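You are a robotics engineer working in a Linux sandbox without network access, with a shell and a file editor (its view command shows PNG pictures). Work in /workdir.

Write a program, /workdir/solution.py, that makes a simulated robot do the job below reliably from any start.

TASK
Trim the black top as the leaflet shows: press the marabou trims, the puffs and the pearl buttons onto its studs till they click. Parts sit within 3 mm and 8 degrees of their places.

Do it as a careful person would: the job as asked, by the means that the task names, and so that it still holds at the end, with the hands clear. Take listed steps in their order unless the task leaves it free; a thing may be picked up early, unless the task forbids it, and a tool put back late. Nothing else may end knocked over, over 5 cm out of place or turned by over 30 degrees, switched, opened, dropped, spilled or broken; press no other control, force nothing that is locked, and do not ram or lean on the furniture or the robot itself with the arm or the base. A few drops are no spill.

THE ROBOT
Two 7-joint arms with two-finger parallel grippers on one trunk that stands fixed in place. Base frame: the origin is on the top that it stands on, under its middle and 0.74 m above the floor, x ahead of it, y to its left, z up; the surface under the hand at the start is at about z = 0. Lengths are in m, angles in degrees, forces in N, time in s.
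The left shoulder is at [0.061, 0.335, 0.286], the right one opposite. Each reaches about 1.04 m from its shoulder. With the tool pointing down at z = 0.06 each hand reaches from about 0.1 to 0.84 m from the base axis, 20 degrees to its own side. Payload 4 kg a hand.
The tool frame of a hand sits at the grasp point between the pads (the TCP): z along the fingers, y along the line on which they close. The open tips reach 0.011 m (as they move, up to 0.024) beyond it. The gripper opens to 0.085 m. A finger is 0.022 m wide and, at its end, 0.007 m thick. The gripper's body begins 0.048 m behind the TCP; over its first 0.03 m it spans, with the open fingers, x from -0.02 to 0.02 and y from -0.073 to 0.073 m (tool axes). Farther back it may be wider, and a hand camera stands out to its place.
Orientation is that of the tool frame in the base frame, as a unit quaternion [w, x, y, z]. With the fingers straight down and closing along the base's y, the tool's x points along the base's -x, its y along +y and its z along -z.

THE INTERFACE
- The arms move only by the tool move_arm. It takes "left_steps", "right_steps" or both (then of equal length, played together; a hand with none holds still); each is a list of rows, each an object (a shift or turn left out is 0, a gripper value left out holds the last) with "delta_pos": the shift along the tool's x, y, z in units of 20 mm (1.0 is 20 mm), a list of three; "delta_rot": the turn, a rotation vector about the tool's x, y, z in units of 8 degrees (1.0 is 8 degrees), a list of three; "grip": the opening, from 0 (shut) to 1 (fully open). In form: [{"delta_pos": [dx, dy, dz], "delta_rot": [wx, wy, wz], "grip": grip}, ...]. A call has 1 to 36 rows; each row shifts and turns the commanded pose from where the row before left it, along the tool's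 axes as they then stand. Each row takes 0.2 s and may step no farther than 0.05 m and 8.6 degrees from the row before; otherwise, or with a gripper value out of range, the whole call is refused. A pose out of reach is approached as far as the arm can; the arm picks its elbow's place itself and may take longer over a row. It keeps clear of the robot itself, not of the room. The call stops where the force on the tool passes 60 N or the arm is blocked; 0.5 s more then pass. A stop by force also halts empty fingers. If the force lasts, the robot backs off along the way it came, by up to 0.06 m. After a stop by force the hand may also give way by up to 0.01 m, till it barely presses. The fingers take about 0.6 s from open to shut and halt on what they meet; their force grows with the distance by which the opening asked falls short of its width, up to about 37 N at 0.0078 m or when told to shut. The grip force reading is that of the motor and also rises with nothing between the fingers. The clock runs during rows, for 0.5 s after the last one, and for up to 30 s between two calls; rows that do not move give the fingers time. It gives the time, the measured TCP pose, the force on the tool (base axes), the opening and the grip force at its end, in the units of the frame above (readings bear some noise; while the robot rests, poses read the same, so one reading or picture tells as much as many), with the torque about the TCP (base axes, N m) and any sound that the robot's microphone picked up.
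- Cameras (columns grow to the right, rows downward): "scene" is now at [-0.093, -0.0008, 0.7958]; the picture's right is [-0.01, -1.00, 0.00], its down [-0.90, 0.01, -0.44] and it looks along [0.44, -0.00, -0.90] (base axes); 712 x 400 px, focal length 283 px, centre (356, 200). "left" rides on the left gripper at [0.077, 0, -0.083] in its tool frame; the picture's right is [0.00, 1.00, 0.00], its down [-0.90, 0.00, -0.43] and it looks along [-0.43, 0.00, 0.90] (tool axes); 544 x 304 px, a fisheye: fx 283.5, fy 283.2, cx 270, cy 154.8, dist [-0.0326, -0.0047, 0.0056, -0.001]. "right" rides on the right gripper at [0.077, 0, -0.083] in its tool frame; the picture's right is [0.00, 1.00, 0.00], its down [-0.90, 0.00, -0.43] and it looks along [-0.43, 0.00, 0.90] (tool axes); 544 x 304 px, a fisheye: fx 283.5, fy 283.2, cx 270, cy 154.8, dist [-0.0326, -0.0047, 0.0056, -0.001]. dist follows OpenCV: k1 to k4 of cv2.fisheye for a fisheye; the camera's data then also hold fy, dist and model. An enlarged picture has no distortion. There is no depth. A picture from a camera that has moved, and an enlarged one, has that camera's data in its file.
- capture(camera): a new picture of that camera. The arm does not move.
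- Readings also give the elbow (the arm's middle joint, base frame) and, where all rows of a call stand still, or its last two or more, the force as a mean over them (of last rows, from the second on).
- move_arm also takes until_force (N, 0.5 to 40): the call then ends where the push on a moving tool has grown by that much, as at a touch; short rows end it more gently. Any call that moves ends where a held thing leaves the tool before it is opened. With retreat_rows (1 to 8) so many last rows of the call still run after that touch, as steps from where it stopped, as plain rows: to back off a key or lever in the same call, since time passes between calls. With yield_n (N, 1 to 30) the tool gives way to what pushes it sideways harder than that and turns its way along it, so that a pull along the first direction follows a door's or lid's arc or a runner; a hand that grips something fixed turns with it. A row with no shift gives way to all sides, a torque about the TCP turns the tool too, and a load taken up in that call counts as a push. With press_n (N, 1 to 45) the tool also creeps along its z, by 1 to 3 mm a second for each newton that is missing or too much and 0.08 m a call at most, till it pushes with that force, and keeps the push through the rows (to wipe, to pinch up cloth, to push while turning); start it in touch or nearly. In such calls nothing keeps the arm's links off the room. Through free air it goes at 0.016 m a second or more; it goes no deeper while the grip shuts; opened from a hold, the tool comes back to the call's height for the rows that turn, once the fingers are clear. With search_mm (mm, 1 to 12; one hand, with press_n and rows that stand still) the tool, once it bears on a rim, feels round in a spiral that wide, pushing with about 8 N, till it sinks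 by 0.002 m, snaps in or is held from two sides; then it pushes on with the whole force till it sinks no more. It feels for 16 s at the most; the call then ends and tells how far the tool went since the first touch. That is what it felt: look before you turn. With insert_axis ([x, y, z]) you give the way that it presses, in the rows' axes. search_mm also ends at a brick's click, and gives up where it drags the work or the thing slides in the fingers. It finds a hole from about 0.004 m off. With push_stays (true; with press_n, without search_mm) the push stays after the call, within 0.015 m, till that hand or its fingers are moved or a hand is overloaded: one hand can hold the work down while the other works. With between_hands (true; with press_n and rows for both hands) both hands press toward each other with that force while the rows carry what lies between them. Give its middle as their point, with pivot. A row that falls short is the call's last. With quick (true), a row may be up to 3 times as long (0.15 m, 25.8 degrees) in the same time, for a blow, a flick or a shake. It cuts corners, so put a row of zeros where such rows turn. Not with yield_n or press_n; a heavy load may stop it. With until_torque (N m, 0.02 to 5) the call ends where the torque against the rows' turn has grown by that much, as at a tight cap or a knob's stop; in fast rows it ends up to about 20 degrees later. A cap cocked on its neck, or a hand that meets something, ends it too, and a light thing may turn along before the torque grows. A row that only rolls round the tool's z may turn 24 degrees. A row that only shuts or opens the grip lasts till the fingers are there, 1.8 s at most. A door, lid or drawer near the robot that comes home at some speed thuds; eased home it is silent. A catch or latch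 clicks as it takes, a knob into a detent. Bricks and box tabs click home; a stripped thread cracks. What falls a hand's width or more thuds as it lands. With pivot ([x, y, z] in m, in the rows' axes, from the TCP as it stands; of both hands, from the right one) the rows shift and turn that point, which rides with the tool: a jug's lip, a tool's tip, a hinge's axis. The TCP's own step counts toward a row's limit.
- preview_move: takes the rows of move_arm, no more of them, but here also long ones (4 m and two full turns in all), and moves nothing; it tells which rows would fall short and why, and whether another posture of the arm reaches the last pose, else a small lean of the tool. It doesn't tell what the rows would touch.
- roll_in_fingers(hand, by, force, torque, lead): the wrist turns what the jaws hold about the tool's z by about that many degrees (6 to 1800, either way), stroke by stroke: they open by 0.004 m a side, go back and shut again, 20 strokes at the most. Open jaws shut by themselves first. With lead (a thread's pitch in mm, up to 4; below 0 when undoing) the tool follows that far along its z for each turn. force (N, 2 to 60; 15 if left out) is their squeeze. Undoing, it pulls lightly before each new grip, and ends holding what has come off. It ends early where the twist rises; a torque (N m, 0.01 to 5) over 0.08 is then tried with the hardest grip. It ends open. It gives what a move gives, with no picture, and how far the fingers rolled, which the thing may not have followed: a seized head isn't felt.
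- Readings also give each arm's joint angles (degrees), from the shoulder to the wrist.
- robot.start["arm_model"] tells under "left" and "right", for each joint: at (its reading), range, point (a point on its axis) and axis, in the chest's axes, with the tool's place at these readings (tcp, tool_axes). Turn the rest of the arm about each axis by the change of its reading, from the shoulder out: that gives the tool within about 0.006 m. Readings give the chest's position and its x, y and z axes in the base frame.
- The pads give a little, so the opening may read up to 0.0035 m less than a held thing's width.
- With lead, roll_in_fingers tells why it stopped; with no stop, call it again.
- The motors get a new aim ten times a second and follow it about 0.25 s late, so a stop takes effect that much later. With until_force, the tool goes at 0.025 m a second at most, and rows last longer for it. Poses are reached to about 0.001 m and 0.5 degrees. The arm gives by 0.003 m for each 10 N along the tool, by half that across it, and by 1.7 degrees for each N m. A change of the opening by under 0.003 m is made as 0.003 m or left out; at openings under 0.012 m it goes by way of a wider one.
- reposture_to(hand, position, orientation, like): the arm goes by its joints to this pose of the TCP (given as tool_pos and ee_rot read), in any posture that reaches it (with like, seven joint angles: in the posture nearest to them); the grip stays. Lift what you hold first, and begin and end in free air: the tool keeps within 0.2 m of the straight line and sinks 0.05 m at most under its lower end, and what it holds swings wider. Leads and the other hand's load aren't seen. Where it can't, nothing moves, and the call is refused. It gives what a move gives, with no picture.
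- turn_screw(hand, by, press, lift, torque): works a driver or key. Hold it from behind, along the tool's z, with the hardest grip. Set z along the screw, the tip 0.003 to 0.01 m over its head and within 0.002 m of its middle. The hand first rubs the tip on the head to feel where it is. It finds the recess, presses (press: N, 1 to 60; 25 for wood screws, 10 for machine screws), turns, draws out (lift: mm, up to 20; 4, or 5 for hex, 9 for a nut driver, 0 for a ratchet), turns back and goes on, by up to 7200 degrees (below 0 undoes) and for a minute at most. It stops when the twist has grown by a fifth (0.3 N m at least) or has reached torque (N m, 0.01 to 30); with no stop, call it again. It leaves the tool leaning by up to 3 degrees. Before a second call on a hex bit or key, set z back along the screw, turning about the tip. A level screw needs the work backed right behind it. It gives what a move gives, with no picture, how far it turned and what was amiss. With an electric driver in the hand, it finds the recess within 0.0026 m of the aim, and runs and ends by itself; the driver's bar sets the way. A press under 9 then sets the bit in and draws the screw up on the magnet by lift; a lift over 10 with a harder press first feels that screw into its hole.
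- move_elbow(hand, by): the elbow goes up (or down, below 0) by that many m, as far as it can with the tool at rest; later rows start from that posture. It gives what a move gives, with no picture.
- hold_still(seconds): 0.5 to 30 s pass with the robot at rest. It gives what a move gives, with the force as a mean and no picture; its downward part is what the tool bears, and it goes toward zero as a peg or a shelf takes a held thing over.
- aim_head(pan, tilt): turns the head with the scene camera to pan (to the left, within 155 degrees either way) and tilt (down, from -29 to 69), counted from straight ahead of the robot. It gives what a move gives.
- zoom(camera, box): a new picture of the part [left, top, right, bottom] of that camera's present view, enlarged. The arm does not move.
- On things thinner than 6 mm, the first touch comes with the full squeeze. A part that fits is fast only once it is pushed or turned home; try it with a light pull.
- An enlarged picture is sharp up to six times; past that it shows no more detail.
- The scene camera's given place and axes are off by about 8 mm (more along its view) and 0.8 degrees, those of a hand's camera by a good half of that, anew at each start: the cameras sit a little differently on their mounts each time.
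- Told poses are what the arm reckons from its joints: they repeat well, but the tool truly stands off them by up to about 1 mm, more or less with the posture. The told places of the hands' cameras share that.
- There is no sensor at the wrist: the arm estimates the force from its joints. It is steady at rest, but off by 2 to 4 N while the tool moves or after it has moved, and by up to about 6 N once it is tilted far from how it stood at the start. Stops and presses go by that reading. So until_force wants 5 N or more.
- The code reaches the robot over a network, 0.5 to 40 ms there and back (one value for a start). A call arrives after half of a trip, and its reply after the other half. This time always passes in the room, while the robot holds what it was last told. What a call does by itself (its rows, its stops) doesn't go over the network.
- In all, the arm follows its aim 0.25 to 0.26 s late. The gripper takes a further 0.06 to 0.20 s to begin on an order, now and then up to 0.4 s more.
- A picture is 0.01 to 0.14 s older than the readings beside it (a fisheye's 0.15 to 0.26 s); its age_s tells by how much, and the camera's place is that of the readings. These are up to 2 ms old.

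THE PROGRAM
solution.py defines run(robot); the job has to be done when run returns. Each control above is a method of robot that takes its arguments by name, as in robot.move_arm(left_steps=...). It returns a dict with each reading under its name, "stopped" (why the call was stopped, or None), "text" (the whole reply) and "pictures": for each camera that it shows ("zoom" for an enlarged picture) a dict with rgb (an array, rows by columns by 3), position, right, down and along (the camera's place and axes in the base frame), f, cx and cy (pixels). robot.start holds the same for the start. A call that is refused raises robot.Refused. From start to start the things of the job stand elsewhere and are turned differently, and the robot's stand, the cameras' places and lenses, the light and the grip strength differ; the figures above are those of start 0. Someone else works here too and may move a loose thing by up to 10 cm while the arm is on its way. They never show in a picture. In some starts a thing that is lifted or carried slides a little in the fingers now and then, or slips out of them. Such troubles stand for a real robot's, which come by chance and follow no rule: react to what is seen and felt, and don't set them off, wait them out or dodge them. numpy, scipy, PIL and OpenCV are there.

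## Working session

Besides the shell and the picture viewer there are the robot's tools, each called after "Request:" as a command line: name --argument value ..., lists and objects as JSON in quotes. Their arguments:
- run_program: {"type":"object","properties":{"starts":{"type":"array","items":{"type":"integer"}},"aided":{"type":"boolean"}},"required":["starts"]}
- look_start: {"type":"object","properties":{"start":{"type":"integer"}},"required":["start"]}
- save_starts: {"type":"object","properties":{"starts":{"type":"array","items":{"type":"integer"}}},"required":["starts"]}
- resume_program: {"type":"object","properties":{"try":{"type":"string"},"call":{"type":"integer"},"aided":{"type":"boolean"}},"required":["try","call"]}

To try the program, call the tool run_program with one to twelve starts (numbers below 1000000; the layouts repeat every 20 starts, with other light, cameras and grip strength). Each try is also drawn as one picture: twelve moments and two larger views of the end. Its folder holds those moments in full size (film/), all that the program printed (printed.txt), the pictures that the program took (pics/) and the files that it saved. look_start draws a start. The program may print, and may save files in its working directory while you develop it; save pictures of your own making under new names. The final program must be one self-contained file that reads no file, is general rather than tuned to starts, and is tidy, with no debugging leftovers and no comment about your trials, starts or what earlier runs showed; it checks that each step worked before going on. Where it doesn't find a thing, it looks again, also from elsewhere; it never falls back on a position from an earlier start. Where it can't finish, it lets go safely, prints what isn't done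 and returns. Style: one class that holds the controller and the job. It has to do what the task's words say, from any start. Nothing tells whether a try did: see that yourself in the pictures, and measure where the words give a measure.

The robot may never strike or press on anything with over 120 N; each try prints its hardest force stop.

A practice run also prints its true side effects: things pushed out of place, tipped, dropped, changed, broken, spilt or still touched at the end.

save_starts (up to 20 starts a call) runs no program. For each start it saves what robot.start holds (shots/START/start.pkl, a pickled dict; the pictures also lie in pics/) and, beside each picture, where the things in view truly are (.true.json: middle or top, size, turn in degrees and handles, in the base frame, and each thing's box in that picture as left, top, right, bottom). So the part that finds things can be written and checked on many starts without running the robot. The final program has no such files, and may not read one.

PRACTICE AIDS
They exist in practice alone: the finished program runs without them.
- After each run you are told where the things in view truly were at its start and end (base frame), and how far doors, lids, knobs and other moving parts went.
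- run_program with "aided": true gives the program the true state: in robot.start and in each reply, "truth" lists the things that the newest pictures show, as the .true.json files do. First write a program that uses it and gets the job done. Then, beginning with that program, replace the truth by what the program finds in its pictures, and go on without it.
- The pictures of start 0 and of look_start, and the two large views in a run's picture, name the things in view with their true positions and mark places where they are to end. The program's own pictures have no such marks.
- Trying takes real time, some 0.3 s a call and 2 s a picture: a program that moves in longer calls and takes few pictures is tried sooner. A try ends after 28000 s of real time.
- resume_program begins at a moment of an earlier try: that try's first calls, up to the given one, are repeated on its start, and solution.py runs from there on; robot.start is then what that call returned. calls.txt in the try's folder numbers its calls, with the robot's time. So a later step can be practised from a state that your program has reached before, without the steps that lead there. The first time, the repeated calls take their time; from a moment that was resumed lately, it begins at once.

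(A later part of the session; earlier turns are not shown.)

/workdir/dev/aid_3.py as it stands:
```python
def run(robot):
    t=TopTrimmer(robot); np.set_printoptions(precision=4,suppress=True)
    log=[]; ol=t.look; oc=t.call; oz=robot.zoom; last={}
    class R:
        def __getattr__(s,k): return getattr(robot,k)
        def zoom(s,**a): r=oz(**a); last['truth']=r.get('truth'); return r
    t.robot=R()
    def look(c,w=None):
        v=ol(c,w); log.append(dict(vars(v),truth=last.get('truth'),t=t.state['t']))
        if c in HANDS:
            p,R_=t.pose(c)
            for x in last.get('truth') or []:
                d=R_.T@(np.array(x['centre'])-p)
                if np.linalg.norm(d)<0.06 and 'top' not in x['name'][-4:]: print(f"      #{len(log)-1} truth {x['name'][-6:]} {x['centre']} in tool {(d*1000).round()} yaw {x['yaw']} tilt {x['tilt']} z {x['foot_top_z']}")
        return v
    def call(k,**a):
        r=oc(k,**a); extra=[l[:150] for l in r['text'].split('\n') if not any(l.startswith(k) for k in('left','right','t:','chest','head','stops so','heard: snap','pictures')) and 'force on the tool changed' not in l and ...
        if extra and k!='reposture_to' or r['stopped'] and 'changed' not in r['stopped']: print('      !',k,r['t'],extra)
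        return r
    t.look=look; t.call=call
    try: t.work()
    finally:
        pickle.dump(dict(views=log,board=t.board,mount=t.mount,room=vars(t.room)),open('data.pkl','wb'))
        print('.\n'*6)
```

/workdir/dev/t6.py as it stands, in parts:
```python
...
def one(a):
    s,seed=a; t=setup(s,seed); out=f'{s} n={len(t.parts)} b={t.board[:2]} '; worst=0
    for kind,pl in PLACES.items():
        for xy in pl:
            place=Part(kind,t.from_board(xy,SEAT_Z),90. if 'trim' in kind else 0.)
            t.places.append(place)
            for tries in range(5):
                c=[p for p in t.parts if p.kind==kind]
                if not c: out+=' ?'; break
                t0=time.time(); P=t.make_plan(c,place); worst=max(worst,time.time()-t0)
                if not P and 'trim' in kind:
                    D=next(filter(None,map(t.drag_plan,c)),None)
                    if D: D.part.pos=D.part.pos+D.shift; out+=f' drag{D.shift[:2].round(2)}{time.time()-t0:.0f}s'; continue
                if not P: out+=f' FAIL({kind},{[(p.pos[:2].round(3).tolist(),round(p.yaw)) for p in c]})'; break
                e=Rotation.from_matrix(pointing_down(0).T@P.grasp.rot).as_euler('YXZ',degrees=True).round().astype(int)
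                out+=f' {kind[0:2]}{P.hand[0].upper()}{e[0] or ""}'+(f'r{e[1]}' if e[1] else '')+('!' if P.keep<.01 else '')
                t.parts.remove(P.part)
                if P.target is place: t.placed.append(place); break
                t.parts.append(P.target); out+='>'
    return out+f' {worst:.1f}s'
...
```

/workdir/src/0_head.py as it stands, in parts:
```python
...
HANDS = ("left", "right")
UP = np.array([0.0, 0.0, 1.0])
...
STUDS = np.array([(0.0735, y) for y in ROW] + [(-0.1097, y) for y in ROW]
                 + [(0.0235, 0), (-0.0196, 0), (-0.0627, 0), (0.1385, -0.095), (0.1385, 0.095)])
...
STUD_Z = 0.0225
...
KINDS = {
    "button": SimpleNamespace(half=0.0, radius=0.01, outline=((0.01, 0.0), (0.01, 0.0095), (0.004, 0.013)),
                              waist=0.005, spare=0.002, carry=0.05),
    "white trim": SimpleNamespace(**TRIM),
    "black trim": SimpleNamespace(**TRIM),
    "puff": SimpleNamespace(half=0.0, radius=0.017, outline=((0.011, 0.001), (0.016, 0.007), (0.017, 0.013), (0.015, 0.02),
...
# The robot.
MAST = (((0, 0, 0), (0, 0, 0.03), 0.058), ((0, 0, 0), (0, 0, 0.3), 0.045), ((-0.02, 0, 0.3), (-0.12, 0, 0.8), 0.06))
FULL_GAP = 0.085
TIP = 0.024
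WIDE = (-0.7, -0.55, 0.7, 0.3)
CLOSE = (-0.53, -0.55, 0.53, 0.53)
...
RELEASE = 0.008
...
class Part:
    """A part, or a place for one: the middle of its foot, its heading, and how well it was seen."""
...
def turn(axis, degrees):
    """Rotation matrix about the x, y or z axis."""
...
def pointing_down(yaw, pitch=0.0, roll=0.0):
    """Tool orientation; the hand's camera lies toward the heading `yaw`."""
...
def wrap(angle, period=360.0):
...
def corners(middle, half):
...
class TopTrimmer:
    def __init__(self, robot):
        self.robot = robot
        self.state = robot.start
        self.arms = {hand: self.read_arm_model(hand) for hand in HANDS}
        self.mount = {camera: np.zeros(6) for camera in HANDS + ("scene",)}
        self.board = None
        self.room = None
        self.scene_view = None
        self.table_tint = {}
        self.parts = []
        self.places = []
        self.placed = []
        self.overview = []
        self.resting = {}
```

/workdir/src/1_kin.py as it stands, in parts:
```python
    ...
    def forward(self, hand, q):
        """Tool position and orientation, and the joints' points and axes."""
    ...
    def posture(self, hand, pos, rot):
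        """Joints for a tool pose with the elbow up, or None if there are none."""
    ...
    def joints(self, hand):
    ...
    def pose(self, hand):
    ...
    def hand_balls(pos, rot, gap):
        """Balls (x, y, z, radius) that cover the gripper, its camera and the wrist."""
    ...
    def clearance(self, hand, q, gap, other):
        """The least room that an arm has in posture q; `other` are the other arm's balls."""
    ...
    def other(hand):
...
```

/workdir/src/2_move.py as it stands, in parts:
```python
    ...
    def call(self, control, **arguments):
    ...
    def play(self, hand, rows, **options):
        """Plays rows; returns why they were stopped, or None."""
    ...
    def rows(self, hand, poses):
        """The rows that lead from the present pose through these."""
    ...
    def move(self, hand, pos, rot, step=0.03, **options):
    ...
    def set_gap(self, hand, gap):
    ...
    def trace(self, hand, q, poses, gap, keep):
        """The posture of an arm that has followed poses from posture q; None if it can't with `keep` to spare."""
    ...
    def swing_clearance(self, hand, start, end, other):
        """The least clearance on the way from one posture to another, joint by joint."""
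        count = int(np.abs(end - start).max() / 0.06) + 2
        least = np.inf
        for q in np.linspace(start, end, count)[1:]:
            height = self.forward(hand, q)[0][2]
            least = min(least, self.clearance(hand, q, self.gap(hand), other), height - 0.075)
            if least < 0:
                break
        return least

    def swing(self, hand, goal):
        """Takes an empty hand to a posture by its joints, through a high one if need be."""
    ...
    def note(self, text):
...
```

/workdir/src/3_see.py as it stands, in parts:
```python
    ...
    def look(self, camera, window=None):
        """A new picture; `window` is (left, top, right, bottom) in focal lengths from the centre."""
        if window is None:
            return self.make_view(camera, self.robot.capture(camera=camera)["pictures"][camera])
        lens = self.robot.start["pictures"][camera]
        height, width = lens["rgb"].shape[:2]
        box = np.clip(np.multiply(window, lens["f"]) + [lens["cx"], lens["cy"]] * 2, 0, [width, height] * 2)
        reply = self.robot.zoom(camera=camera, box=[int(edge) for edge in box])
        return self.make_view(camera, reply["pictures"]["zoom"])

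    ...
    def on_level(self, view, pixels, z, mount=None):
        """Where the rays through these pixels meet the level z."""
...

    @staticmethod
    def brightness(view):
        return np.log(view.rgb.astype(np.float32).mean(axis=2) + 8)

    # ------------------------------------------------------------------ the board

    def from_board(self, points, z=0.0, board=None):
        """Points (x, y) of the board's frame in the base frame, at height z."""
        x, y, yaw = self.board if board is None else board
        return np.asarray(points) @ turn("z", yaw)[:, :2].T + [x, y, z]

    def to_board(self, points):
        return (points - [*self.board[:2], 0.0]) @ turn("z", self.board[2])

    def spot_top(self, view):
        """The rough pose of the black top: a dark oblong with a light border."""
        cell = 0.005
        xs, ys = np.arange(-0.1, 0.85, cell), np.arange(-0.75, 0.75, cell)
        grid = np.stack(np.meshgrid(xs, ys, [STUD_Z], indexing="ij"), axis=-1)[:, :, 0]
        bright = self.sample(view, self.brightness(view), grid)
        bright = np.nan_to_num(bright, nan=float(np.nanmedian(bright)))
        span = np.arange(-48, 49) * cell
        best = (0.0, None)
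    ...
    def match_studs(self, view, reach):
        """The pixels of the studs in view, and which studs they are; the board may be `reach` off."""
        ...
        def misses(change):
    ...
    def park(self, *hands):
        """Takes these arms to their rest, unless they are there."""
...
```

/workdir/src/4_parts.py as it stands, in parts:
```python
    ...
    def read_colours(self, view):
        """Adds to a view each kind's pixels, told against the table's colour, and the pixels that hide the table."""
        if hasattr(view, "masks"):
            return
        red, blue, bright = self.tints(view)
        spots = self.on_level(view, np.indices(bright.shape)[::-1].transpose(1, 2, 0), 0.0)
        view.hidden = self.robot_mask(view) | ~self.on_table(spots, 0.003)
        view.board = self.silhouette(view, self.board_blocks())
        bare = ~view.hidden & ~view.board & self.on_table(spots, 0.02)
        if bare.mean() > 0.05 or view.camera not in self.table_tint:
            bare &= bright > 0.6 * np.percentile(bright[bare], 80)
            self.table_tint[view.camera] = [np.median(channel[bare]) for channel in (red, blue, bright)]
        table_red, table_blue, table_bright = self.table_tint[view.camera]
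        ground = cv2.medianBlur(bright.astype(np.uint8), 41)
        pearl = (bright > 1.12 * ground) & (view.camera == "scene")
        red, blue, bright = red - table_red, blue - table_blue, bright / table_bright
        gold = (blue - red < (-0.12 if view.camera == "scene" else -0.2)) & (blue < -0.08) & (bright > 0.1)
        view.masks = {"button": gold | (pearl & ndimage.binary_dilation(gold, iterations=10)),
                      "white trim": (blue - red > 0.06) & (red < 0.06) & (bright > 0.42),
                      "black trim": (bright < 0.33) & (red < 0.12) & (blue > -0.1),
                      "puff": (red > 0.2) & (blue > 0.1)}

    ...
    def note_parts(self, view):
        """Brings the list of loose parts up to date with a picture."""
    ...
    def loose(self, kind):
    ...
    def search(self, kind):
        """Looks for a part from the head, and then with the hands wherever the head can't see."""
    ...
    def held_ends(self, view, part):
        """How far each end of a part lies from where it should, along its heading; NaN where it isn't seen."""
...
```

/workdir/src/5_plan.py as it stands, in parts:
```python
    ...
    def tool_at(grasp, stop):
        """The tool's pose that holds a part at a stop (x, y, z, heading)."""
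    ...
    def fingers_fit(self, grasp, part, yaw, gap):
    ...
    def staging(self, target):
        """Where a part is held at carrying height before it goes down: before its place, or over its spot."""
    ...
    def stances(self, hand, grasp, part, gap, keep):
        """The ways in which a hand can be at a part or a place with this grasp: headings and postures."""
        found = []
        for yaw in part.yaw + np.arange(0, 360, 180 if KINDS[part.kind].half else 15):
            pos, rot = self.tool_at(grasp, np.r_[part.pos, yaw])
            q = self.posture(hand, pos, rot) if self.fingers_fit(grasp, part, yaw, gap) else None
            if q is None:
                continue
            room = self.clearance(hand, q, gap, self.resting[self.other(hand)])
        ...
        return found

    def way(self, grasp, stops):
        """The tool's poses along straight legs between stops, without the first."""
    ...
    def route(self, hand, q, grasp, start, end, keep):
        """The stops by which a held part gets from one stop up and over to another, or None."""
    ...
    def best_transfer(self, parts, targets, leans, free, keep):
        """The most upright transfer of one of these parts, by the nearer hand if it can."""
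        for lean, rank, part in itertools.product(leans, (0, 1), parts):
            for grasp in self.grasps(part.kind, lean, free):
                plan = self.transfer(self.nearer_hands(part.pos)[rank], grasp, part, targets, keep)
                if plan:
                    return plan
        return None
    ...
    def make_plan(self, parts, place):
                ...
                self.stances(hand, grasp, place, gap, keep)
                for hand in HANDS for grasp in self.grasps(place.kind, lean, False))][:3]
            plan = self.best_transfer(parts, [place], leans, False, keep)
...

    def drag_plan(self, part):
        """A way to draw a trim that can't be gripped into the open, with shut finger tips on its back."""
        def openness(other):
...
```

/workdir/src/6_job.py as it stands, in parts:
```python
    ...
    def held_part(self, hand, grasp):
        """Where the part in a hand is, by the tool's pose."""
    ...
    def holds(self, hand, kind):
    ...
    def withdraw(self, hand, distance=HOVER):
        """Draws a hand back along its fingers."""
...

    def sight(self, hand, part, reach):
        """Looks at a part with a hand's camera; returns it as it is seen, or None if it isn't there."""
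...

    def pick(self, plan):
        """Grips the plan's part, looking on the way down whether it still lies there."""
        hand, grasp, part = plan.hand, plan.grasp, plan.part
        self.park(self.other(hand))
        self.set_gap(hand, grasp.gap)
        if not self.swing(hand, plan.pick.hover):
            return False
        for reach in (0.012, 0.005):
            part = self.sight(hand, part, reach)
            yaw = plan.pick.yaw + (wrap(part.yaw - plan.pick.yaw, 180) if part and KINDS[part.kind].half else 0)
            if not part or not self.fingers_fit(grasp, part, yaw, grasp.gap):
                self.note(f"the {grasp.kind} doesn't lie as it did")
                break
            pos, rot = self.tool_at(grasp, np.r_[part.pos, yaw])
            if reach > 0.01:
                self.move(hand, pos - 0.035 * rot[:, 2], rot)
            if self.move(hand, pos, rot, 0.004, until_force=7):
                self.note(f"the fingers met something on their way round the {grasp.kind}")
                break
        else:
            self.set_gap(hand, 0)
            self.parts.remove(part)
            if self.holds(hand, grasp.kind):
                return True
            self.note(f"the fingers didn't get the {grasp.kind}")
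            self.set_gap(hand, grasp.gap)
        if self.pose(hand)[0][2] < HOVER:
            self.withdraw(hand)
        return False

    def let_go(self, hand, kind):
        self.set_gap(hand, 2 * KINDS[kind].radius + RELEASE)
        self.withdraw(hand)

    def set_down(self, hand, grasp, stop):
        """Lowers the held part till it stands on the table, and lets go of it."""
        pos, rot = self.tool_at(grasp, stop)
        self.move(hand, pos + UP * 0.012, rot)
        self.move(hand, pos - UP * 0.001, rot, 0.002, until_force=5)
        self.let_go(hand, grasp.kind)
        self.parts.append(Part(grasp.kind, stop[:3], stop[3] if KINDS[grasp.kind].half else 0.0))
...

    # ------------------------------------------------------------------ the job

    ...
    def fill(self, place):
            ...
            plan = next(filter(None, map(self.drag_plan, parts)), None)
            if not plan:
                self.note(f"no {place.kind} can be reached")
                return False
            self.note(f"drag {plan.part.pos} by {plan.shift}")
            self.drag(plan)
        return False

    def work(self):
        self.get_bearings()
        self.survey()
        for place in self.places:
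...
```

Request:
resume_program --try "011_start1" --call 64 --aided true

```text
start 1: the program ran to its end; ended at 140 s after 12 calls; force stops 0; side effects: none; picture: runs/012_start1/film.png
truly, at the start (base frame, m): marabou trim middle [0.197, 0.482, 0.01], turned -94.0 degrees; marabou trim middle [0.655, 0.481, 0.01], turned 0.0 degrees; marabou trim middle [0.488, 0.612, 0.01], turned -87.0 degrees; marabou trim middle [0.568, -0.185, 0.01], turned 70.0 degrees; marabou trim middle [0.123, 0.044, 0.01], turned -136.0 degrees; marabou trim middle [0.146, -0.175, 0.01], turned -116.0 degrees; marabou puff middle [0.572, 0.545, 0.014], turned 97.0 degrees; marabou puff middle [0.598, 0.628, 0.014], turned -149.0 degrees; pearl button middle [0.353, -0.134, 0.007], turned 85.0 degrees; pearl button middle [0.499, -0.291, 0.007], turned -173.0 degrees; pearl button middle [0.371, -0.061, 0.007], turned -103.0 degrees; trimming leaflet middle [0.637, 0.229, 0.133], turned -88.0 degrees
truly, at the end (base frame, m): marabou trim middle [0.197, 0.482, 0.01], turned -94.0 degrees; marabou trim middle [0.655, 0.481, 0.01], turned 0.0 degrees; marabou trim middle [0.488, 0.612, 0.01], turned -87.0 degrees; marabou trim middle [0.568, -0.185, 0.01], turned 70.0 degrees; marabou trim middle [0.123, 0.044, 0.01], turned -136.0 degrees; marabou trim middle [0.146, -0.175, 0.01], turned -116.0 degrees; marabou puff middle [0.572, 0.545, 0.014], turned 97.0 degrees; marabou puff middle [0.598, 0.628, 0.014], turned -149.0 degrees; pearl button middle [0.347, 0.2, 0.029], turned 86.0 degrees; pearl button middle [0.39, 0.2, 0.029], turned -173.0 degrees; pearl button middle [0.404, -0.136, 0.007], turned -102.0 degrees; trimming leaflet middle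 [0.637, 0.229, 0.133], turned -88.0 degrees
start [0. 0. 0.] [0. 0. 0.] [-3.3, -2.4, 0.5] [0.17, -0.44, 0.1] 125.2 False stopped in row 8 (right hand): the force on the tool changed by as much as was a
press15 [ 0.1  0.2 -0.2] [-0.   0.1  0.1] [-7.8, -9.2, 16.9] [-0.02, -0.3, 0.09] 126.5 False 
hold [ 0.1  0.2 -0.2] [-0.   0.1  0.1] [-7.8, -9.1, 16.9] [-0.04, -0.31, 0.1] 127.5 False 
hold [ 0.1  0.2 -0.2] [-0.   0.1  0.1] [-7.7, -9.4, 16.9] [0.01, -0.31, 0.1] 128.6 False 
zero row [ 0.1  0.2 -0.2] [-0.   0.1  0.1] [-7.7, -8.9, 16.6] [-0.05, -0.3, 0.1] 129.3 False 
zero row [ 0.1  0.2 -0.2] [-0.   0.1  0.1] [-7.8, -9.1, 16.9] [-0.03, -0.32, 0.1] 130.0 False 
yield 15 [-0.2  0.  -0.2] [ 0.4 -0.2  0.1] [-3.6, -5.5, 15.5] [0.1, -0.25, 0.11] 131.7 False 
yield 20 [-0.2 -0.2 -0.2] [ 0.8 -0.4  0. ] [-3.0, -3.8, 18.6] [0.2, -0.29, 0.11] 133.4 False 
yield 25 [-0.3 -0.4 -0.4] [ 1.1 -0.5  0. ] [-2.8, -4.2, 23.7] [0.23, -0.27, 0.08] 135.2 False 
yield 30 [-0.6 -0.8 -1.7] [ 1.2 -0.5  0.2] [-1.9, -3.7, 29.0] [0.13, -0.09, 0.1] 136.9 True 
hold [-0.6 -0.7 -1.7] [ 1.3 -0.5  0. ] [-1.9, -3.8, 29.0] [0.15, -0.08, 0.07] 137.9 False 
open [-0.5 -0.7 -1.8] [ 1.3 -0.3  0. ] [-0.3, -1.8, 0.4] [0.17, -0.17, 0.1] 139.2 False 
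up [-4.1 -7.  52.6] [-0.2  0.2  0.1] [-2.0, -0.1, -0.6] [-0.08, -0.41, 0.05] 140.3 False
```

```bash
cd /workdir
python3 - <<'E'
def sub(f,a,b):
    s=open(f).read(); assert a in s,(f,a); open(f,'w').write(s.replace(a,b))
sub('src/0_head.py','(0, 0, 0.3), 0.045)','(0, 0, 0.3), 0.04)')
sub('src/0_head.py','        self.overview = []\n','        self.overview = []\n        self.misses = []\n')
sub('src/2_move.py','''            height = self.forward(hand, q)[0][2]
            least = min(least, self.clearance(hand, q, self.gap(hand), other), height - 0.075)
''','''            lowest = self.hand_balls(*self.forward(hand, q)[:2], self.gap(hand))[:, 2].min()
            least = min(least, self.clearance(hand, q, self.gap(hand), other), lowest - 0.03)
''')
sub('src/3_see.py','''        if window is None:
            return self.make''','''        if camera in HANDS:
            self.call("hold_still", seconds=0.5)  # a hand's picture lags behind the readings
        if window is None:
            return self.make''')
sub('src/4_parts.py','(bright < 0.33)','(bright < (0.33 if view.camera == "scene" else 0.25))')
f='src/5_plan.py'
s=open(f).read()
a=s.index('    @staticmethod\n    def make_grasp'); b=s.index('    @staticmethod\n    def tool_at')
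s=s[:a]+'''    @staticmethod
    def make_grasp(kind, pitch, roll, along, play):
        """A tool pose in a part's frame, with the camera toward its x and the finger tips just above its foot."""
        shape = KINDS[kind]
        rot = pointing_down(0, pitch, roll)
        gap = 2 * shape.radius + play
        spare = 0.001 if roll else max(shape.spare - abs(pitch) / 12000, 0.002)
        height = spare - (corners(UP * TIP, [0.011, gap / 2 + 0.007, 0]) @ rot[2]).min()
        pad = rot @ [-0.005 * np.clip(pitch / 25, -1, 1), 0, TIP - 0.004]
        across = (shape.waist - height - pad[2]) * rot[2, 1] / rot[1, 1] - pad[1]
        return SimpleNamespace(kind=kind, pos=np.array([along - pad[0], across, height]), rot=rot, gap=gap)

    def grasps(self, kind, leans, free):
        """Grasps with these pitches, the most upright first; `free` ones may be off centre or rolled, too."""
        trim = free and KINDS[kind].half > 0
        for lean, roll in sorted(itertools.product(leans, (0, 14, 24, 32) if trim else (0,)),
                                 key=lambda pair: pair[0] + 2 * pair[1]):
            if lean + roll <= 50:
                yield [self.make_grasp(kind, *choice) for choice in itertools.product(
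                    {lean, -lean}, {roll, -roll}, (0, 0.03, -0.03) if trim else (0,), (0.016, 0.008)[roll > 0:])]

'''+s[b:]
s=s[:s.index('\n    def drag_plan')]
open(f,'w').write(s)
sub(f,'''        for lean, rank, part in itertools.product(leans, (0, 1), parts):
            for grasp in self.grasps(part.kind, lean, free):
''','''        for grasps in self.grasps(parts[0].kind, leans, free):
            for rank, grasp, part in itertools.product((0, 1), grasps, parts):
''')
sub(f,'''for hand in HANDS for grasp in self.grasps(place.kind, lean, False))][:3]''','''for hand in HANDS for grasp in next(self.grasps(place.kind, [lean], False)))][:3]''')
sub(f,'''            q = self.posture(hand, pos, rot) if self.fingers_fit(grasp, part, yaw, gap) else None
''','''            failed = any(hand == miss[0] and np.linalg.norm(pos - miss[1]) < 0.01 and np.trace(rot.T @ miss[2]) > 2.9
                         for miss in self.misses)
            q = self.posture(hand, pos, rot) if not failed and self.fingers_fit(grasp, part, yaw, gap) else None
''')
f='src/6_job.py'
s=open(f).read()
a=s.index('    def sight('); b=s.index('    # ------------------------------------------------------------------ the job')
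s=s[:a]+'''    def pick(self, plan):
        """Grips the plan's part, looking on the way down whether it still lies there."""
        hand, grasp, kind = plan.hand, plan.grasp, plan.part.kind
        self.park(self.other(hand))
        self.set_gap(hand, grasp.gap)
        if not self.swing(hand, plan.pick.hover):
            return self.note(f"the {hand} arm finds no way to the {kind}")
        self.note_parts(self.look(hand, CLOSE))
        part = min(self.loose(kind), key=lambda seen: np.linalg.norm(seen.pos - plan.part.pos), default=plan.part)
        swivel = wrap(part.yaw - plan.pick.yaw, 180) if KINDS[kind].half else 0.0
        if part is plan.part or np.linalg.norm(part.pos - plan.part.pos) > 0.012 or abs(swivel) > 12:
            return self.note(f"the {kind} isn't seen where it lay")
        if not self.fingers_fit(grasp, part, plan.pick.yaw + swivel, grasp.gap):
            return self.note(f"there is no room for the fingers beside the {kind}")
        pos, rot = self.tool_at(grasp, np.r_[part.pos, plan.pick.yaw + swivel])
        self.move(hand, pos - 0.035 * rot[:, 2], rot)
        if self.move(hand, pos, rot, 0.004, until_force=7):
            self.note(f"the fingers met something on their way round the {kind}")
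        elif not (np.abs(self.held_ends(self.look(hand, CLOSE), self.held_part(hand, grasp))) < 0.004).any():
            self.note(f"the {kind} isn't between the fingers")
        else:
            self.set_gap(hand, 0)
            if self.holds(hand, kind):
                self.parts.remove(part)
                return True
            self.note(f"the fingers didn't get the {kind}")
            self.set_gap(hand, grasp.gap)
        self.withdraw(hand)
        self.note_parts(self.look(hand, WIDE))
        return False

    def let_go(self, hand, kind):
        self.set_gap(hand, 2 * KINDS[kind].radius + RELEASE)
        self.withdraw(hand)

    def set_down(self, hand, grasp, stop):
        """Lowers the held part till it stands on the table, and lets go of it."""
        pos, rot = self.tool_at(grasp, stop)
        self.move(hand, pos + UP * 0.02, rot)
        self.move(hand, pos - UP * 0.0005, rot, 0.002, until_force=5)
        self.let_go(hand, grasp.kind)
        self.parts.append(Part(grasp.kind, stop[:3], stop[3] if KINDS[grasp.kind].half else 0.0))

    def stud_offset(self, view, place):
        """How far the studs near a place lie from where they are expected, as this picture has it."""
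        pixels, which = self.match_studs(view, 0.005)
        expected = self.from_board(STUDS[which], STUD_Z)
        weights = 1 / (0.06 ** 2 + np.sum((expected - place.pos) ** 2, axis=1))
        offsets = self.on_level(view, pixels, STUD_Z) - expected
        self.note(f"studs {which} {(offsets[:, :2] * 1000).round(1).tolist()}")
        return weights @ offsets / (weights.sum() + 20)

    def press(self, hand, force, **options):
        """Presses straight down, giving way sideways; returns whether something clicked."""
        options = options or {"yield_n": 3}
        self.play(hand, [{}] * 6, press_n=force, insert_axis=(self.pose(hand)[1].T @ -UP).tolist(), **options)
        self.note(f"press {force} {options}: {self.pose(hand)[0]} F {self.state[hand + '_wrist_force']} {self.clicked()}")
        return self.clicked()

    def clicked(self):
        return any(line.startswith("heard") and ("snap" in line or "click" in line)
                   for line in self.state["text"].splitlines())

    def seat(self, hand, grasp, stop):
        """Feels the held part onto its studs and presses it till it clicks; returns whether it did."""
        pos, rot = self.tool_at(grasp, stop)

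        def off():
            return self.pose(hand)[0] - pos

        self.move(hand, np.r_[pos[:2], self.pose(hand)[0][2]], rot)
        if self.move(hand, pos + UP * 0.007, rot, 0.004, until_force=7):
            return self.note("something is in the way above the studs")
        self.move(hand, pos + UP * 0.006, rot)
        self.move(hand, pos - UP * 0.005, rot, 0.001, until_force=5)
        self.note(f"touch off {(off() * 1000).round(1)}")
        done = self.clicked() or self.press(hand, 15)
        if not done and off()[2] > 0.0013:
            done = self.press(hand, 15, search_mm=4)
        for force in (25, 35, 45, 45):
            if not done and np.linalg.norm(off()[:2]) < 0.006:
                done = self.press(hand, force)
        self.press(hand, 2)
        return done

    def carry(self, hand, grasp, stops):
        """Carries the held part through these stops; returns whether it is still held."""
        stopped = self.play(hand, self.rows(hand, list(self.way(grasp, stops))))
        if stopped:
            self.note(f"carry stopped: {stopped}")
        if self.holds(hand, grasp.kind):
            return True
        self.note(f"the {grasp.kind} has slipped out of the fingers")
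        self.set_gap(hand, grasp.gap)
        self.withdraw(hand, 0.04)
        self.note_parts(self.look(hand, WIDE))
        return False

    def carry_out(self, plan):
        """Takes a part to the plan's target; returns whether it has clicked onto a place."""
        hand, grasp, target = plan.hand, plan.grasp, plan.target
        if not self.pick(plan):
            self.misses.append((hand, *self.tool_at(grasp, np.r_[plan.part.pos, plan.pick.yaw])))
            return False
        held = self.held_part(hand, grasp)
        start = np.r_[held.pos[:2], plan.part.pos[2], plan.pick.yaw + wrap(held.yaw - plan.pick.yaw)]
        gripped = self.held_ends(self.look(hand, CLOSE), held)
        end = np.r_[self.staging(target), plan.put.yaw]
        stops = self.route(hand, self.joints(hand), grasp, start, end, 0.6 * plan.keep)
        if not stops:
            self.note("no route")
            self.let_go(hand, grasp.kind)
            self.parts.append(plan.part)
            return False
        if not self.carry(hand, grasp, stops):
            return False
        if target not in self.places:
            self.set_down(hand, grasp, np.r_[target.pos, end[3]])
            return False
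        for _ in range(2):
            view = self.look(hand, WIDE)
            ends = self.held_ends(view, self.held_part(hand, grasp))
            self.note(f"ends {(gripped * 1000).round(1)} -> {(ends * 1000).round(1)} gap {self.gap(hand)}")
            if not np.isfinite(ends).any():
                break
            aim = target.pos + self.stud_offset(view, target) - turn("z", end[3])[:, 0] * np.nanmean(ends)
            if self.seat(hand, grasp, np.r_[aim, end[3]]):
                self.let_go(hand, grasp.kind)
                return True
            if not self.carry(hand, grasp, [np.r_[self.held_part(hand, grasp).pos, end[3]],
                                            np.r_[target.pos[:2], end[2:]], end]):
                return False
        self.note(f"the {grasp.kind} goes back for a new grip")
        if self.carry(hand, grasp, stops[:0:-1]):
            self.set_down(hand, grasp, start)
        return False

'''+s[b:]
a=s.index('            if plan:\n                self.note(f"{place.kind} at'); b=s.index('    def work(self)')
s=s[:a]+'''            if not plan:
                self.note(f"no {place.kind} can be reached")
                return False
            self.note(f"{place.kind} at {plan.part.pos[:2].round(3)} to {plan.target.pos.round(3)} {plan.hand} "
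                      f"lean {np.degrees(np.arccos(-plan.grasp.rot[2, 2])):.0f} keep {plan.keep}")
            if self.carry_out(plan):
                return True
        return False

'''+s[b:]
open(f,'w').write(s)
s=open('dev/t6.py').read()
a=s.index("                if not P and 'trim'"); b=s.index("                if not P: out+=")
open('dev/t6.py','w').write(s[:a]+s[b:])
sub('dev/aid_3.py',"print('.\\n'*6)","print('='*2100)")
E
cat > dev/sum.py <<'E'
# sum.py RUN: short summary of the logs
import sys,glob,re
for d in sorted(glob.glob(f'/workdir/runs/{sys.argv[1]}_start*'),key=lambda d:int(d.split('start')[1])):
    L=open(d+'/printed.txt').read().split('\n'); print('##',d.split('/')[-1])
    for l in L:
        if l.strip() and not re.search(r'truth|\] press|\] studs|\] touch|\] ends|fitted|====|\] (button|puff|white trim|black trim) at|since the first touch',l): print('  ',l[:230])
E
cd dev; export OMP_NUM_THREADS=1 OPENBLAS_NUM_THREADS=1; time timeout 500 python3 t6.py | grep -E "FAIL|r[0-9-]|!|^(3|7) "; cd ..; sh dev/build.sh dev/aid_3.py
```

```text
1 n=11 b=[0.366 0.2  ]  buR buR buR whL whL17 whLr32> whL blR blR blL puL puL 0.7s
3 n=11 b=[0.266 0.   ]  buR buR10 buR-17 whL whL whR-17 blR blR blL-10> blL10 puL puR10 2.7s
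7 n=11 b=[0.266 0.   ]  buR buR buL whL whL whL-17 blR blL-10 blR-17> blR-17 puL puL 2.7s
9 n=11 b=[0.366 0.   ]  buR buR buR whL whR whL17r-14> whL blR blR blR puL puL 0.6s
10 n=11 b=[0.366 0.   ]  buR buL buR10 whL whL whR blR blR blRr-14> blR puL puR 0.7s
11 n=11 b=[0.366 0.   ]  buR buR buR whL whL whL-17> whL blR blL blRr32!> blR puR puR-10> puL 4.0s
12 n=11 b=[0.366 0.   ]  buR buR buR-10 whL whL whR-17> whL blR blR blL puL puL35!> puL 4.8s
real	0m48.676s
user	1m33.935s
sys	0m0.234s
```

Request:
run_program --starts '[0,1,3,7,9,11,12,14]' --aided true

```text
start 0: the program ran to its end; ended at 526 s after 314 calls; force stops 0; side effects: none; picture: runs/013_start0/film.png
truly, at the start (base frame, m): marabou trim middle [0.488, 0.183, 0.01], turned -113.0 degrees; marabou trim middle [0.209, 0.356, 0.01], turned -85.0 degrees; marabou trim middle [0.073, 0.143, 0.01], turned -21.0 degrees; marabou trim middle [0.253, -0.394, 0.01], turned -121.0 degrees; marabou trim middle [0.404, -0.474, 0.01], turned -160.0 degrees; marabou trim middle [0.422, -0.353, 0.01], turned 3.0 degrees; marabou puff middle [0.574, 0.28, 0.014], turned 133.0 degrees; marabou puff middle [0.57, 0.178, 0.014], turned -155.0 degrees; pearl button middle [0.354, -0.411, 0.007], turned 139.0 degrees; pearl button middle [0.492, -0.41, 0.007], turned 142.0 degrees; pearl button middle [0.638, -0.393, 0.007], turned -49.0 degrees; trimming leaflet middle [0.594, -0.1, 0.133], turned -90.0 degrees
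truly, at the end (base frame, m): marabou trim middle [0.39, -0.217, 0.032], turned -90.0 degrees; marabou trim middle [0.39, 0.017, 0.032], turned 90.0 degrees; marabou trim middle [0.39, -0.1, 0.032], turned -90.0 degrees; marabou trim middle [0.207, -0.217, 0.032], turned -90.0 degrees; marabou trim middle [0.207, -0.1, 0.032], turned 90.0 degrees; marabou trim middle [0.207, 0.017, 0.032], turned -90.0 degrees; marabou puff middle [0.455, -0.195, 0.037], turned 133.0 degrees; marabou puff middle [0.455, -0.005, 0.037], turned 179.0 degrees; pearl button middle [0.297, -0.1, 0.029], turned 138.0 degrees; pearl button middle [0.34, -0.1, 0.029], turned 142.0 degrees; pearl button middle [0.254, -0.1, 0.029], turned -50.0 degrees
> [-0.2  0.8] gap 0.034
[ 507.5 s] studs [16] [[0.6, 0.2]]
[ 513.8 s] touch off [ 0.7 -0.2  1.5]
[ 515.5 s] press 15 {'yield_n': 3}: [ 0.4557 -0.0054  0.0549] F [-2.4, 0.8, 15.2] False
[ 517.2 s] press 25 {'yield_n': 3}: [ 0.4557 -0.005   0.0538] F [-3.0, 1.2, 23.8] True
[ 518.9 s] press 2 {'yield_n': 3}: [ 0.4557 -0.0049  0.0538] F [1.1, -3.9, 1.9] False
All parts have clicked onto their studs.
===========================================================================================================================================================================================================================================================================================================================================================================================================================================================================================================================================================================================================================================================================================================================================================================================================================================================================================================================================================================================================================================================================================================================================================================================================================================================================================================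=========================================================================================================================================================================================================================================================================================================================================================================================================================================================================================================================================================================================================================================================================================================================================================================================================================================================================

start 1: the program ran to its end; ended at 1465 s after 1049 calls; force stops 0; side effects: none; picture: runs/013_start1/film.png
truly, at the start (base frame, m): marabou trim middle [0.197, 0.482, 0.01], turned -94.0 degrees; marabou trim middle [0.655, 0.481, 0.01], turned 0.0 degrees; marabou trim middle [0.488, 0.612, 0.01], turned -87.0 degrees; marabou trim middle [0.568, -0.185, 0.01], turned 70.0 degrees; marabou trim middle [0.123, 0.044, 0.01], turned -136.0 degrees; marabou trim middle [0.146, -0.175, 0.01], turned -116.0 degrees; marabou puff middle [0.572, 0.545, 0.014], turned 97.0 degrees; marabou puff middle [0.598, 0.628, 0.014], turned -149.0 degrees; pearl button middle [0.353, -0.134, 0.007], turned 85.0 degrees; pearl button middle [0.499, -0.291, 0.007], turned -173.0 degrees; pearl button middle [0.371, -0.061, 0.007], turned -103.0 degrees; trimming leaflet middle [0.637, 0.229, 0.133], turned -88.0 degrees
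truly, at the end (base frame, m): marabou trim middle [0.44, 0.2, 0.032], turned -90.0 degrees; marabou trim middle [0.461, 0.55, 0.01], turned 179.0 degrees; marabou trim middle [0.44, 0.083, 0.032], turned -90.0 degrees; marabou trim middle [0.257, 0.317, 0.032], turned 90.0 degrees; marabou trim middle [0.257, 0.2, 0.032], turned -90.0 degrees; marabou trim middle [0.257, 0.083, 0.032], turned -90.0 degrees; marabou puff middle [0.573, 0.546, 0.014], turned 92.0 degrees; marabou puff middle [0.602, 0.628, 0.014], turned -150.0 degrees; pearl button middle [0.304, 0.2, 0.029], turned 85.0 degrees; pearl button middle [0.39, 0.2, 0.029], turned -174.0 degrees; pearl button middle [0.347, 0.2, 0.029], turned -103.0 degrees
4  0.6] gap 0.034
[1444.2 s] studs [] []
[1447.2 s] something is in the way above the studs
      #201 truth u puff [0.481, 0.294, 0.073] in tool [ 0. -0. 17.] yaw 92.0 tilt 1 z [0.059, 0.088]
[1449.2 s] ends [-0.2  0.4] -> [-0.2  1. ] gap 0.034
[1449.2 s] studs [] []
[1452.3 s] something is in the way above the studs
[1453.2 s] the puff goes back for a new grip
Not done: white trim, puff, puff.
===================================================================================================================================================================================================================================================================================================================================================================================================================================================================================================================================================================================================================================================================================================================================================================================================================================================================================================================================================================================================================================================================================================================================================================================================================================================================================================================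=================================================================================================================================================================================================================================================================================================================================================================================================================================================================================================================================================================================================================================================================================================================================================================================================================================================================

start 3: the program ran to its end; ended at 710 s after 378 calls; force stops 0; side effects: none; picture: runs/013_start3/film.png
truly, at the start (base frame, m): marabou trim middle [0.331, 0.443, 0.01], turned 166.0 degrees; marabou trim middle [0.416, 0.33, 0.01], turned -89.0 degrees; marabou trim middle [0.049, 0.205, 0.01], turned -31.0 degrees; marabou trim middle [0.167, -0.313, 0.01], turned 48.0 degrees; marabou trim middle [0.346, -0.343, 0.01], turned -99.0 degrees; marabou trim middle [0.549, -0.355, 0.01], turned -59.0 degrees; marabou puff middle [0.217, 0.302, 0.014], turned -25.0 degrees; marabou puff middle [0.473, 0.277, 0.014], turned -137.0 degrees; pearl button middle [0.297, -0.358, 0.007], turned -170.0 degrees; pearl button middle [0.451, -0.343, 0.007], turned -84.0 degrees; pearl button middle [0.218, -0.418, 0.007], turned -49.0 degrees; trimming leaflet middle [0.539, 0.004, 0.133], turned -91.0 degrees
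truly, at the end (base frame, m): marabou trim middle [0.34, 0.0, 0.032], turned 90.0 degrees; marabou trim middle [0.34, -0.117, 0.033], turned -89.0 degrees; marabou trim middle [0.34, 0.117, 0.032], turned -90.0 degrees; marabou trim middle [0.157, -0.117, 0.032], turned 90.0 degrees; marabou trim middle [0.157, 0.0, 0.032], turned -89.0 degrees; marabou trim middle [0.157, 0.117, 0.032], turned -90.0 degrees; marabou puff middle [0.405, 0.095, 0.037], turned -55.0 degrees; marabou puff middle [0.405, -0.095, 0.037], turned -78.0 degrees; pearl button middle [0.247, 0.0, 0.029], turned -170.0 degrees; pearl button middle [0.29, 0.0, 0.029], turned -85.0 degrees; pearl button middle [0.204, 0.0, 0.03], turned -47.0 degrees

[ 688.5 s] ends [-0.2 -2. ] -> [ 0.2 -2.4] gap 0.0349
[ 688.5 s] studs [16] [[0.4, -0.9]]
[ 694.9 s] touch off [-0.2 -0.9 -0.1]
[ 696.6 s] press 15 {'yield_n': 3}: [0.4046 0.0936 0.054 ] F [-3.4, 0.8, 14.1] False
[ 698.3 s] press 25 {'yield_n': 3}: [0.4035 0.0936 0.0527] F [-3.7, -2.7, 24.1] True
[ 700.0 s] press 2 {'yield_n': 3}: [0.4035 0.0935 0.0527] F [1.4, 3.8, 1.9] False
Not done: button.
=================================================================================================================================================================================================================================================================================================================================================================================================================================================================================================================================================================================================================================================================================================================================================================================================================================================================================================================================================================================================================================================================================================================================================================================================================================================================================================================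===================================================================================================================================================================================================================================================================================================================================================================================================================================================================================================================================================================================================================================================================================================================================================================================================================================================================

start 7: the program ran to its end; ended at 504 s after 312 calls; force stops 0; side effects: none; picture: runs/013_start7/film.png
truly, at the start (base frame, m): marabou trim middle [0.237, 0.399, 0.01], turned -175.0 degrees; marabou trim middle [0.539, 0.43, 0.01], turned 62.0 degrees; marabou trim middle [0.51, 0.303, 0.01], turned -76.0 degrees; marabou trim middle [0.19, -0.423, 0.01], turned 125.0 degrees; marabou trim middle [0.546, -0.342, 0.01], turned 96.0 degrees; marabou trim middle [0.194, -0.306, 0.01], turned -143.0 degrees; marabou puff middle [0.349, 0.347, 0.014], turned 47.0 degrees; marabou puff middle [0.331, 0.273, 0.014], turned -75.0 degrees; pearl button middle [0.303, -0.308, 0.007], turned 137.0 degrees; pearl button middle [0.409, -0.356, 0.007], turned -45.0 degrees; pearl button middle [0.346, -0.304, 0.007], turned -97.0 degrees; trimming leaflet middle [0.541, -0.007, 0.133], turned -91.0 degrees
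truly, at the end (base frame, m): marabou trim middle [0.34, 0.117, 0.032], turned 90.0 degrees; marabou trim middle [0.34, -0.117, 0.032], turned 90.0 degrees; marabou trim middle [0.34, 0.0, 0.032], turned -90.0 degrees; marabou trim middle [0.157, -0.117, 0.032], turned -90.0 degrees; marabou trim middle [0.157, 0.0, 0.032], turned 90.0 degrees; marabou trim middle [0.157, 0.117, 0.032], turned 90.0 degrees; marabou puff middle [0.405, -0.095, 0.037], turned 48.0 degrees; marabou puff middle [0.405, 0.095, 0.037], turned -75.0 degrees; pearl button middle [0.204, 0.0, 0.029], turned 137.0 degrees; pearl button middle [0.29, 0.0, 0.029], turned -45.0 degrees; pearl button middle [0.247, 0.0, 0.029], turned -97.0 degrees
0. ] -> [0.2 1. ] gap 0.0347
[ 486.9 s] studs [16] [[-0.1, 1.0]]
[ 493.2 s] touch off [ 0.3 -0.5  0.2]
[ 494.9 s] press 15 {'yield_n': 3}: [0.4053 0.0963 0.0537] F [-4.4, -1.3, 13.9] False
[ 496.6 s] press 25 {'yield_n': 3}: [0.4048 0.0966 0.0526] F [-5.3, -0.7, 23.1] True
[ 498.3 s] press 2 {'yield_n': 3}: [0.4048 0.0966 0.0526] F [-0.2, -4.3, 1.4] False
All parts have clicked onto their studs.
====================================================================================================================================================================================================================================================================================================================================================================================================================================================================================================================================================================================================================================================================================================================================================================================================================================================================================================================================================================================================================================================================================================================================================================================================================================================================================================================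================================================================================================================================================================================================================================================================================================================================================================================================================================================================================================================================================================================================================================================================================================================================================================================================================================================================

start 9: the program ran to its end; ended at 540 s after 314 calls; force stops 0; side effects: none; picture: runs/013_start9/film.png
truly, at the start (base frame, m): marabou trim middle [0.533, 0.338, 0.01], turned -84.0 degrees; marabou trim middle [0.178, 0.391, 0.01], turned -94.0 degrees; marabou trim middle [0.166, 0.18, 0.01], turned 57.0 degrees; marabou trim middle [0.371, -0.335, 0.01], turned 107.0 degrees; marabou trim middle [0.557, -0.495, 0.01], turned -79.0 degrees; marabou trim middle [0.586, -0.318, 0.01], turned -160.0 degrees; marabou puff middle [0.429, 0.445, 0.014], turned 170.0 degrees; marabou puff middle [0.347, 0.297, 0.014], turned 6.0 degrees; pearl button middle [0.493, -0.321, 0.007], turned -126.0 degrees; pearl button middle [0.523, -0.39, 0.007], turned 59.0 degrees; pearl button middle [0.455, -0.453, 0.007], turned -66.0 degrees; trimming leaflet middle [0.644, 0.0, 0.133], turned -90.0 degrees
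truly, at the end (base frame, m): marabou trim middle [0.44, -0.117, 0.032], turned -90.0 degrees; marabou trim middle [0.44, 0.117, 0.032], turned -90.0 degrees; marabou trim middle [0.44, 0.0, 0.032], turned 90.0 degrees; marabou trim middle [0.257, -0.117, 0.032], turned -90.0 degrees; marabou trim middle [0.257, 0.0, 0.032], turned 90.0 degrees; marabou trim middle [0.257, 0.117, 0.032], turned -90.0 degrees; marabou puff middle [0.505, -0.095, 0.037], turned 170.0 degrees; marabou puff middle [0.505, 0.095, 0.037], turned 7.0 degrees; pearl button middle [0.347, 0.0, 0.029], turned -126.0 degrees; pearl button middle [0.39, 0.0, 0.029], turned 59.0 degrees; pearl button middle [0.304, 0.0, 0.029], turned -68.0 degrees
0.4] -> [-0.  -1.6] gap 0.0347
[ 522.3 s] studs [16] [[-0.6, -0.5]]
[ 528.9 s] touch off [-0.2  1.1 -0.4]
[ 530.6 s] press 15 {'yield_n': 3}: [0.5047 0.0945 0.0531] F [-1.1, 1.4, 14.7] False
[ 532.3 s] press 25 {'yield_n': 3}: [0.5044 0.0949 0.052 ] F [-0.7, 2.1, 23.7] True
[ 534.0 s] press 2 {'yield_n': 3}: [0.5044 0.0949 0.052 ] F [4.7, -1.3, 3.3] False
All parts have clicked onto their studs.
===================================================================================================================================================================================================================================================================================================================================================================================================================================================================================================================================================================================================================================================================================================================================================================================================================================================================================================================================================================================================================================================================================================================================================================================================================================================================================================================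=================================================================================================================================================================================================================================================================================================================================================================================================================================================================================================================================================================================================================================================================================================================================================================================================================================================================

start 11: the program ran to its end; ended at 612 s after 378 calls; force stops 0; side effects: none; picture: runs/013_start11/film.png
truly, at the start (base frame, m): marabou trim middle [0.202, 0.428, 0.01], turned 2.0 degrees; marabou trim middle [0.405, 0.44, 0.01], turned 45.0 degrees; marabou trim middle [0.41, 0.301, 0.01], turned -157.0 degrees; marabou trim middle [0.416, -0.403, 0.01], turned 66.0 degrees; marabou trim middle [0.291, -0.337, 0.01], turned -88.0 degrees; marabou trim middle [0.627, -0.249, 0.01], turned 169.0 degrees; marabou puff middle [0.292, 0.247, 0.014], turned -57.0 degrees; marabou puff middle [0.155, 0.266, 0.014], turned 31.0 degrees; pearl button middle [0.572, -0.355, 0.007], turned 118.0 degrees; pearl button middle [0.511, -0.279, 0.007], turned 101.0 degrees; pearl button middle [0.595, -0.298, 0.007], turned -117.0 degrees; trimming leaflet middle [0.639, 0.0, 0.133], turned -91.0 degrees
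truly, at the end (base frame, m): marabou trim middle [0.44, 0.117, 0.032], turned -90.0 degrees; marabou trim middle [0.44, 0.0, 0.032], turned 90.0 degrees; marabou trim middle [0.44, -0.117, 0.032], turned 90.0 degrees; marabou trim middle [0.257, 0.0, 0.032], turned -90.0 degrees; marabou trim middle [0.257, 0.117, 0.032], turned -90.0 degrees; marabou trim middle [0.634, -0.233, 0.01], turned 178.0 degrees; marabou puff middle [0.327, 0.142, 0.036], turned 160.0 degrees; marabou puff middle [0.505, -0.095, 0.037], turned 30.0 degrees; pearl button middle [0.347, 0.0, 0.029], turned 117.0 degrees; pearl button middle [0.304, 0.0, 0.029], turned 101.0 degrees; pearl button middle [0.39, 0.0, 0.029], turned -117.0 degrees
[15 16] [[1.2, -0.2], [1.1, 0.1]]
[ 517.4 s] touch off [ 0.3 -0.9  1.2]
[ 519.1 s] press 15 {'yield_n': 3}: [ 0.5068 -0.0948  0.0546] F [-3.3, 1.3, 14.8] False
[ 520.8 s] press 25 {'yield_n': 3}: [ 0.5062 -0.0951  0.0535] F [-4.2, 1.2, 24.3] True
[ 522.5 s] press 2 {'yield_n': 3}: [ 0.5062 -0.095   0.0536] F [1.4, -3.4, 2.4] False
[ 610.1 s] no loose puff can be found
Not done: black trim, puff.
==================================================================================================================================================================================================================================================================================================================================================================================================================================================================================================================================================================================================================================================================================================================================================================================================================================================================================================================================================================================================================================================================================================================================================================================================================================================================================================================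==================================================================================================================================================================================================================================================================================================================================================================================================================================================================================================================================================================================================================================================================================================================================================================================================================================================================

start 12: the program ran to its end; ended at 911 s after 614 calls; force stops 0; side effects: none; picture: runs/013_start12/film.png
truly, at the start (base frame, m): marabou trim middle [0.348, 0.388, 0.01], turned -173.0 degrees; marabou trim middle [0.481, 0.316, 0.01], turned -110.0 degrees; marabou trim middle [0.167, 0.224, 0.01], turned -156.0 degrees; marabou trim middle [0.6, -0.461, 0.01], turned -47.0 degrees; marabou trim middle [0.402, -0.276, 0.01], turned -145.0 degrees; marabou trim middle [0.256, -0.301, 0.01], turned -114.0 degrees; marabou puff middle [0.683, 0.26, 0.014], turned -87.0 degrees; marabou puff middle [0.402, 0.282, 0.014], turned -156.0 degrees; pearl button middle [0.574, -0.324, 0.007], turned 61.0 degrees; pearl button middle [0.61, -0.255, 0.007], turned 75.0 degrees; pearl button middle [0.408, -0.348, 0.007], turned 99.0 degrees; trimming leaflet middle [0.643, 0.004, 0.133], turned -92.0 degrees
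truly, at the end (base frame, m): marabou trim middle [0.44, 0.0, 0.032], turned 90.0 degrees; marabou trim middle [0.44, -0.117, 0.032], turned -90.0 degrees; marabou trim middle [0.44, 0.117, 0.032], turned -90.0 degrees; marabou trim middle [0.236, -0.004, 0.03], turned 88.0 degrees; marabou trim middle [0.257, 0.117, 0.032], turned -90.0 degrees; marabou trim middle [0.257, -0.117, 0.032], turned -90.0 degrees; marabou puff middle [0.505, 0.095, 0.037], turned -87.0 degrees; marabou puff middle [0.505, -0.095, 0.037], turned -156.0 degrees; pearl button middle [0.39, 0.0, 0.029], turned 62.0 degrees; pearl button middle [0.313, -0.008, 0.029], turned 69.0 degrees; pearl button middle [0.347, 0.0, 0.029], turned 106.0 degrees
s] ends [-0.4  0.2] -> [ 0.8 -0.8] gap 0.0349
[ 893.4 s] studs [16] [[-0.1, 0.8]]
[ 899.4 s] touch off [0.4 0.4 0.5]
[ 901.1 s] press 15 {'yield_n': 3}: [0.5054 0.0954 0.0539] F [-1.2, 3.7, 13.7] False
[ 902.8 s] press 25 {'yield_n': 3}: [0.5048 0.0957 0.0526] F [-2.9, 3.0, 24.5] True
[ 904.5 s] press 2 {'yield_n': 3}: [0.5049 0.0957 0.0526] F [2.9, -0.9, 2.4] False
Not done: button, black trim.
=============================================================================================================================================================================================================================================================================================================================================================================================================================================================================================================================================================================================================================================================================================================================================================================================================================================================================================================================================================================================================================================================================================================================================================================================================================================================================================================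=======================================================================================================================================================================================================================================================================================================================================================================================================================================================================================================================================================================================================================================================================================================================================================================================================================================================================

start 14: the program crashed; ended at 512 s after 298 calls; force stops 0; side effects: none; picture: runs/013_start14/film.png
truly, at the start (base frame, m): marabou trim middle [0.238, 0.47, 0.01], turned 112.0 degrees; marabou trim middle [0.339, 0.368, 0.01], turned -81.0 degrees; marabou trim middle [0.36, 0.504, 0.01], turned 10.0 degrees; marabou trim middle [0.4, -0.185, 0.01], turned 175.0 degrees; marabou trim middle [0.399, -0.261, 0.01], turned -5.0 degrees; marabou trim middle [0.44, -0.395, 0.01], turned 82.0 degrees; marabou puff middle [0.173, 0.339, 0.014], turned 81.0 degrees; marabou puff middle [0.558, 0.315, 0.014], turned -166.0 degrees; pearl button middle [0.541, -0.257, 0.007], turned -45.0 degrees; pearl button middle [0.255, -0.317, 0.007], turned -20.0 degrees; pearl button middle [0.156, -0.296, 0.007], turned 52.0 degrees; trimming leaflet middle [0.595, 0.032, 0.133], turned -90.0 degrees
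truly, at the end (base frame, m): marabou trim middle [0.39, 0.167, 0.032], turned 90.0 degrees; marabou trim middle [0.39, 0.05, 0.032], turned -90.0 degrees; marabou trim middle [0.39, -0.067, 0.032], turned -90.0 degrees; marabou trim middle [0.207, 0.05, 0.032], turned -90.0 degrees; marabou trim middle [0.255, -0.013, 0.032], turned 53.0 degrees; marabou trim middle [0.207, 0.167, 0.032], turned 90.0 degrees; marabou puff middle [0.173, 0.339, 0.014], turned 81.0 degrees; marabou puff middle [0.558, 0.315, 0.014], turned -166.0 degrees; pearl button middle [0.34, 0.05, 0.029], turned -44.0 degrees; pearl button middle [0.254, 0.05, 0.029], turned -18.0 degrees; pearl button middle [0.297, 0.05, 0.029], turned 52.0 degrees
====================================================================================================================================================================================================================================================================================================================================================================================================================================================================================================================================================================================================================================================================================================================================================================================================================================================================================================================================================================================================================================================================================================================================================================================================================================================================================================================================================================================================================================================================================================================================================================================================================================================================================================
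Traceback (most recent call last):
  File "solution.py", line 1206, in run
    try: t.work()
         ~~~~~~^^
  File "solution.py", line 1172, in work
    if self.fill(place):
       ~~~~~~~~~^^^^^^^
  File "solution.py", line 1153, in fill
    self.search(place.kind)
    ~~~~~~~~~~~^^^^^^^^^^^^
  File "solution.py", line 803, in search
    view = self.peer_at(cells[choice])
  File "solution.py", line 789, in peer_at
    self.park(self.other(hand))
    ~~~~~~~~~^^^^^^^^^^^^^^^^^^
  File "solution.py", line 537, in park
    raise RuntimeError(f"the {hand} arm finds no way to its rest")
RuntimeError: the right arm finds no way to its rest
```

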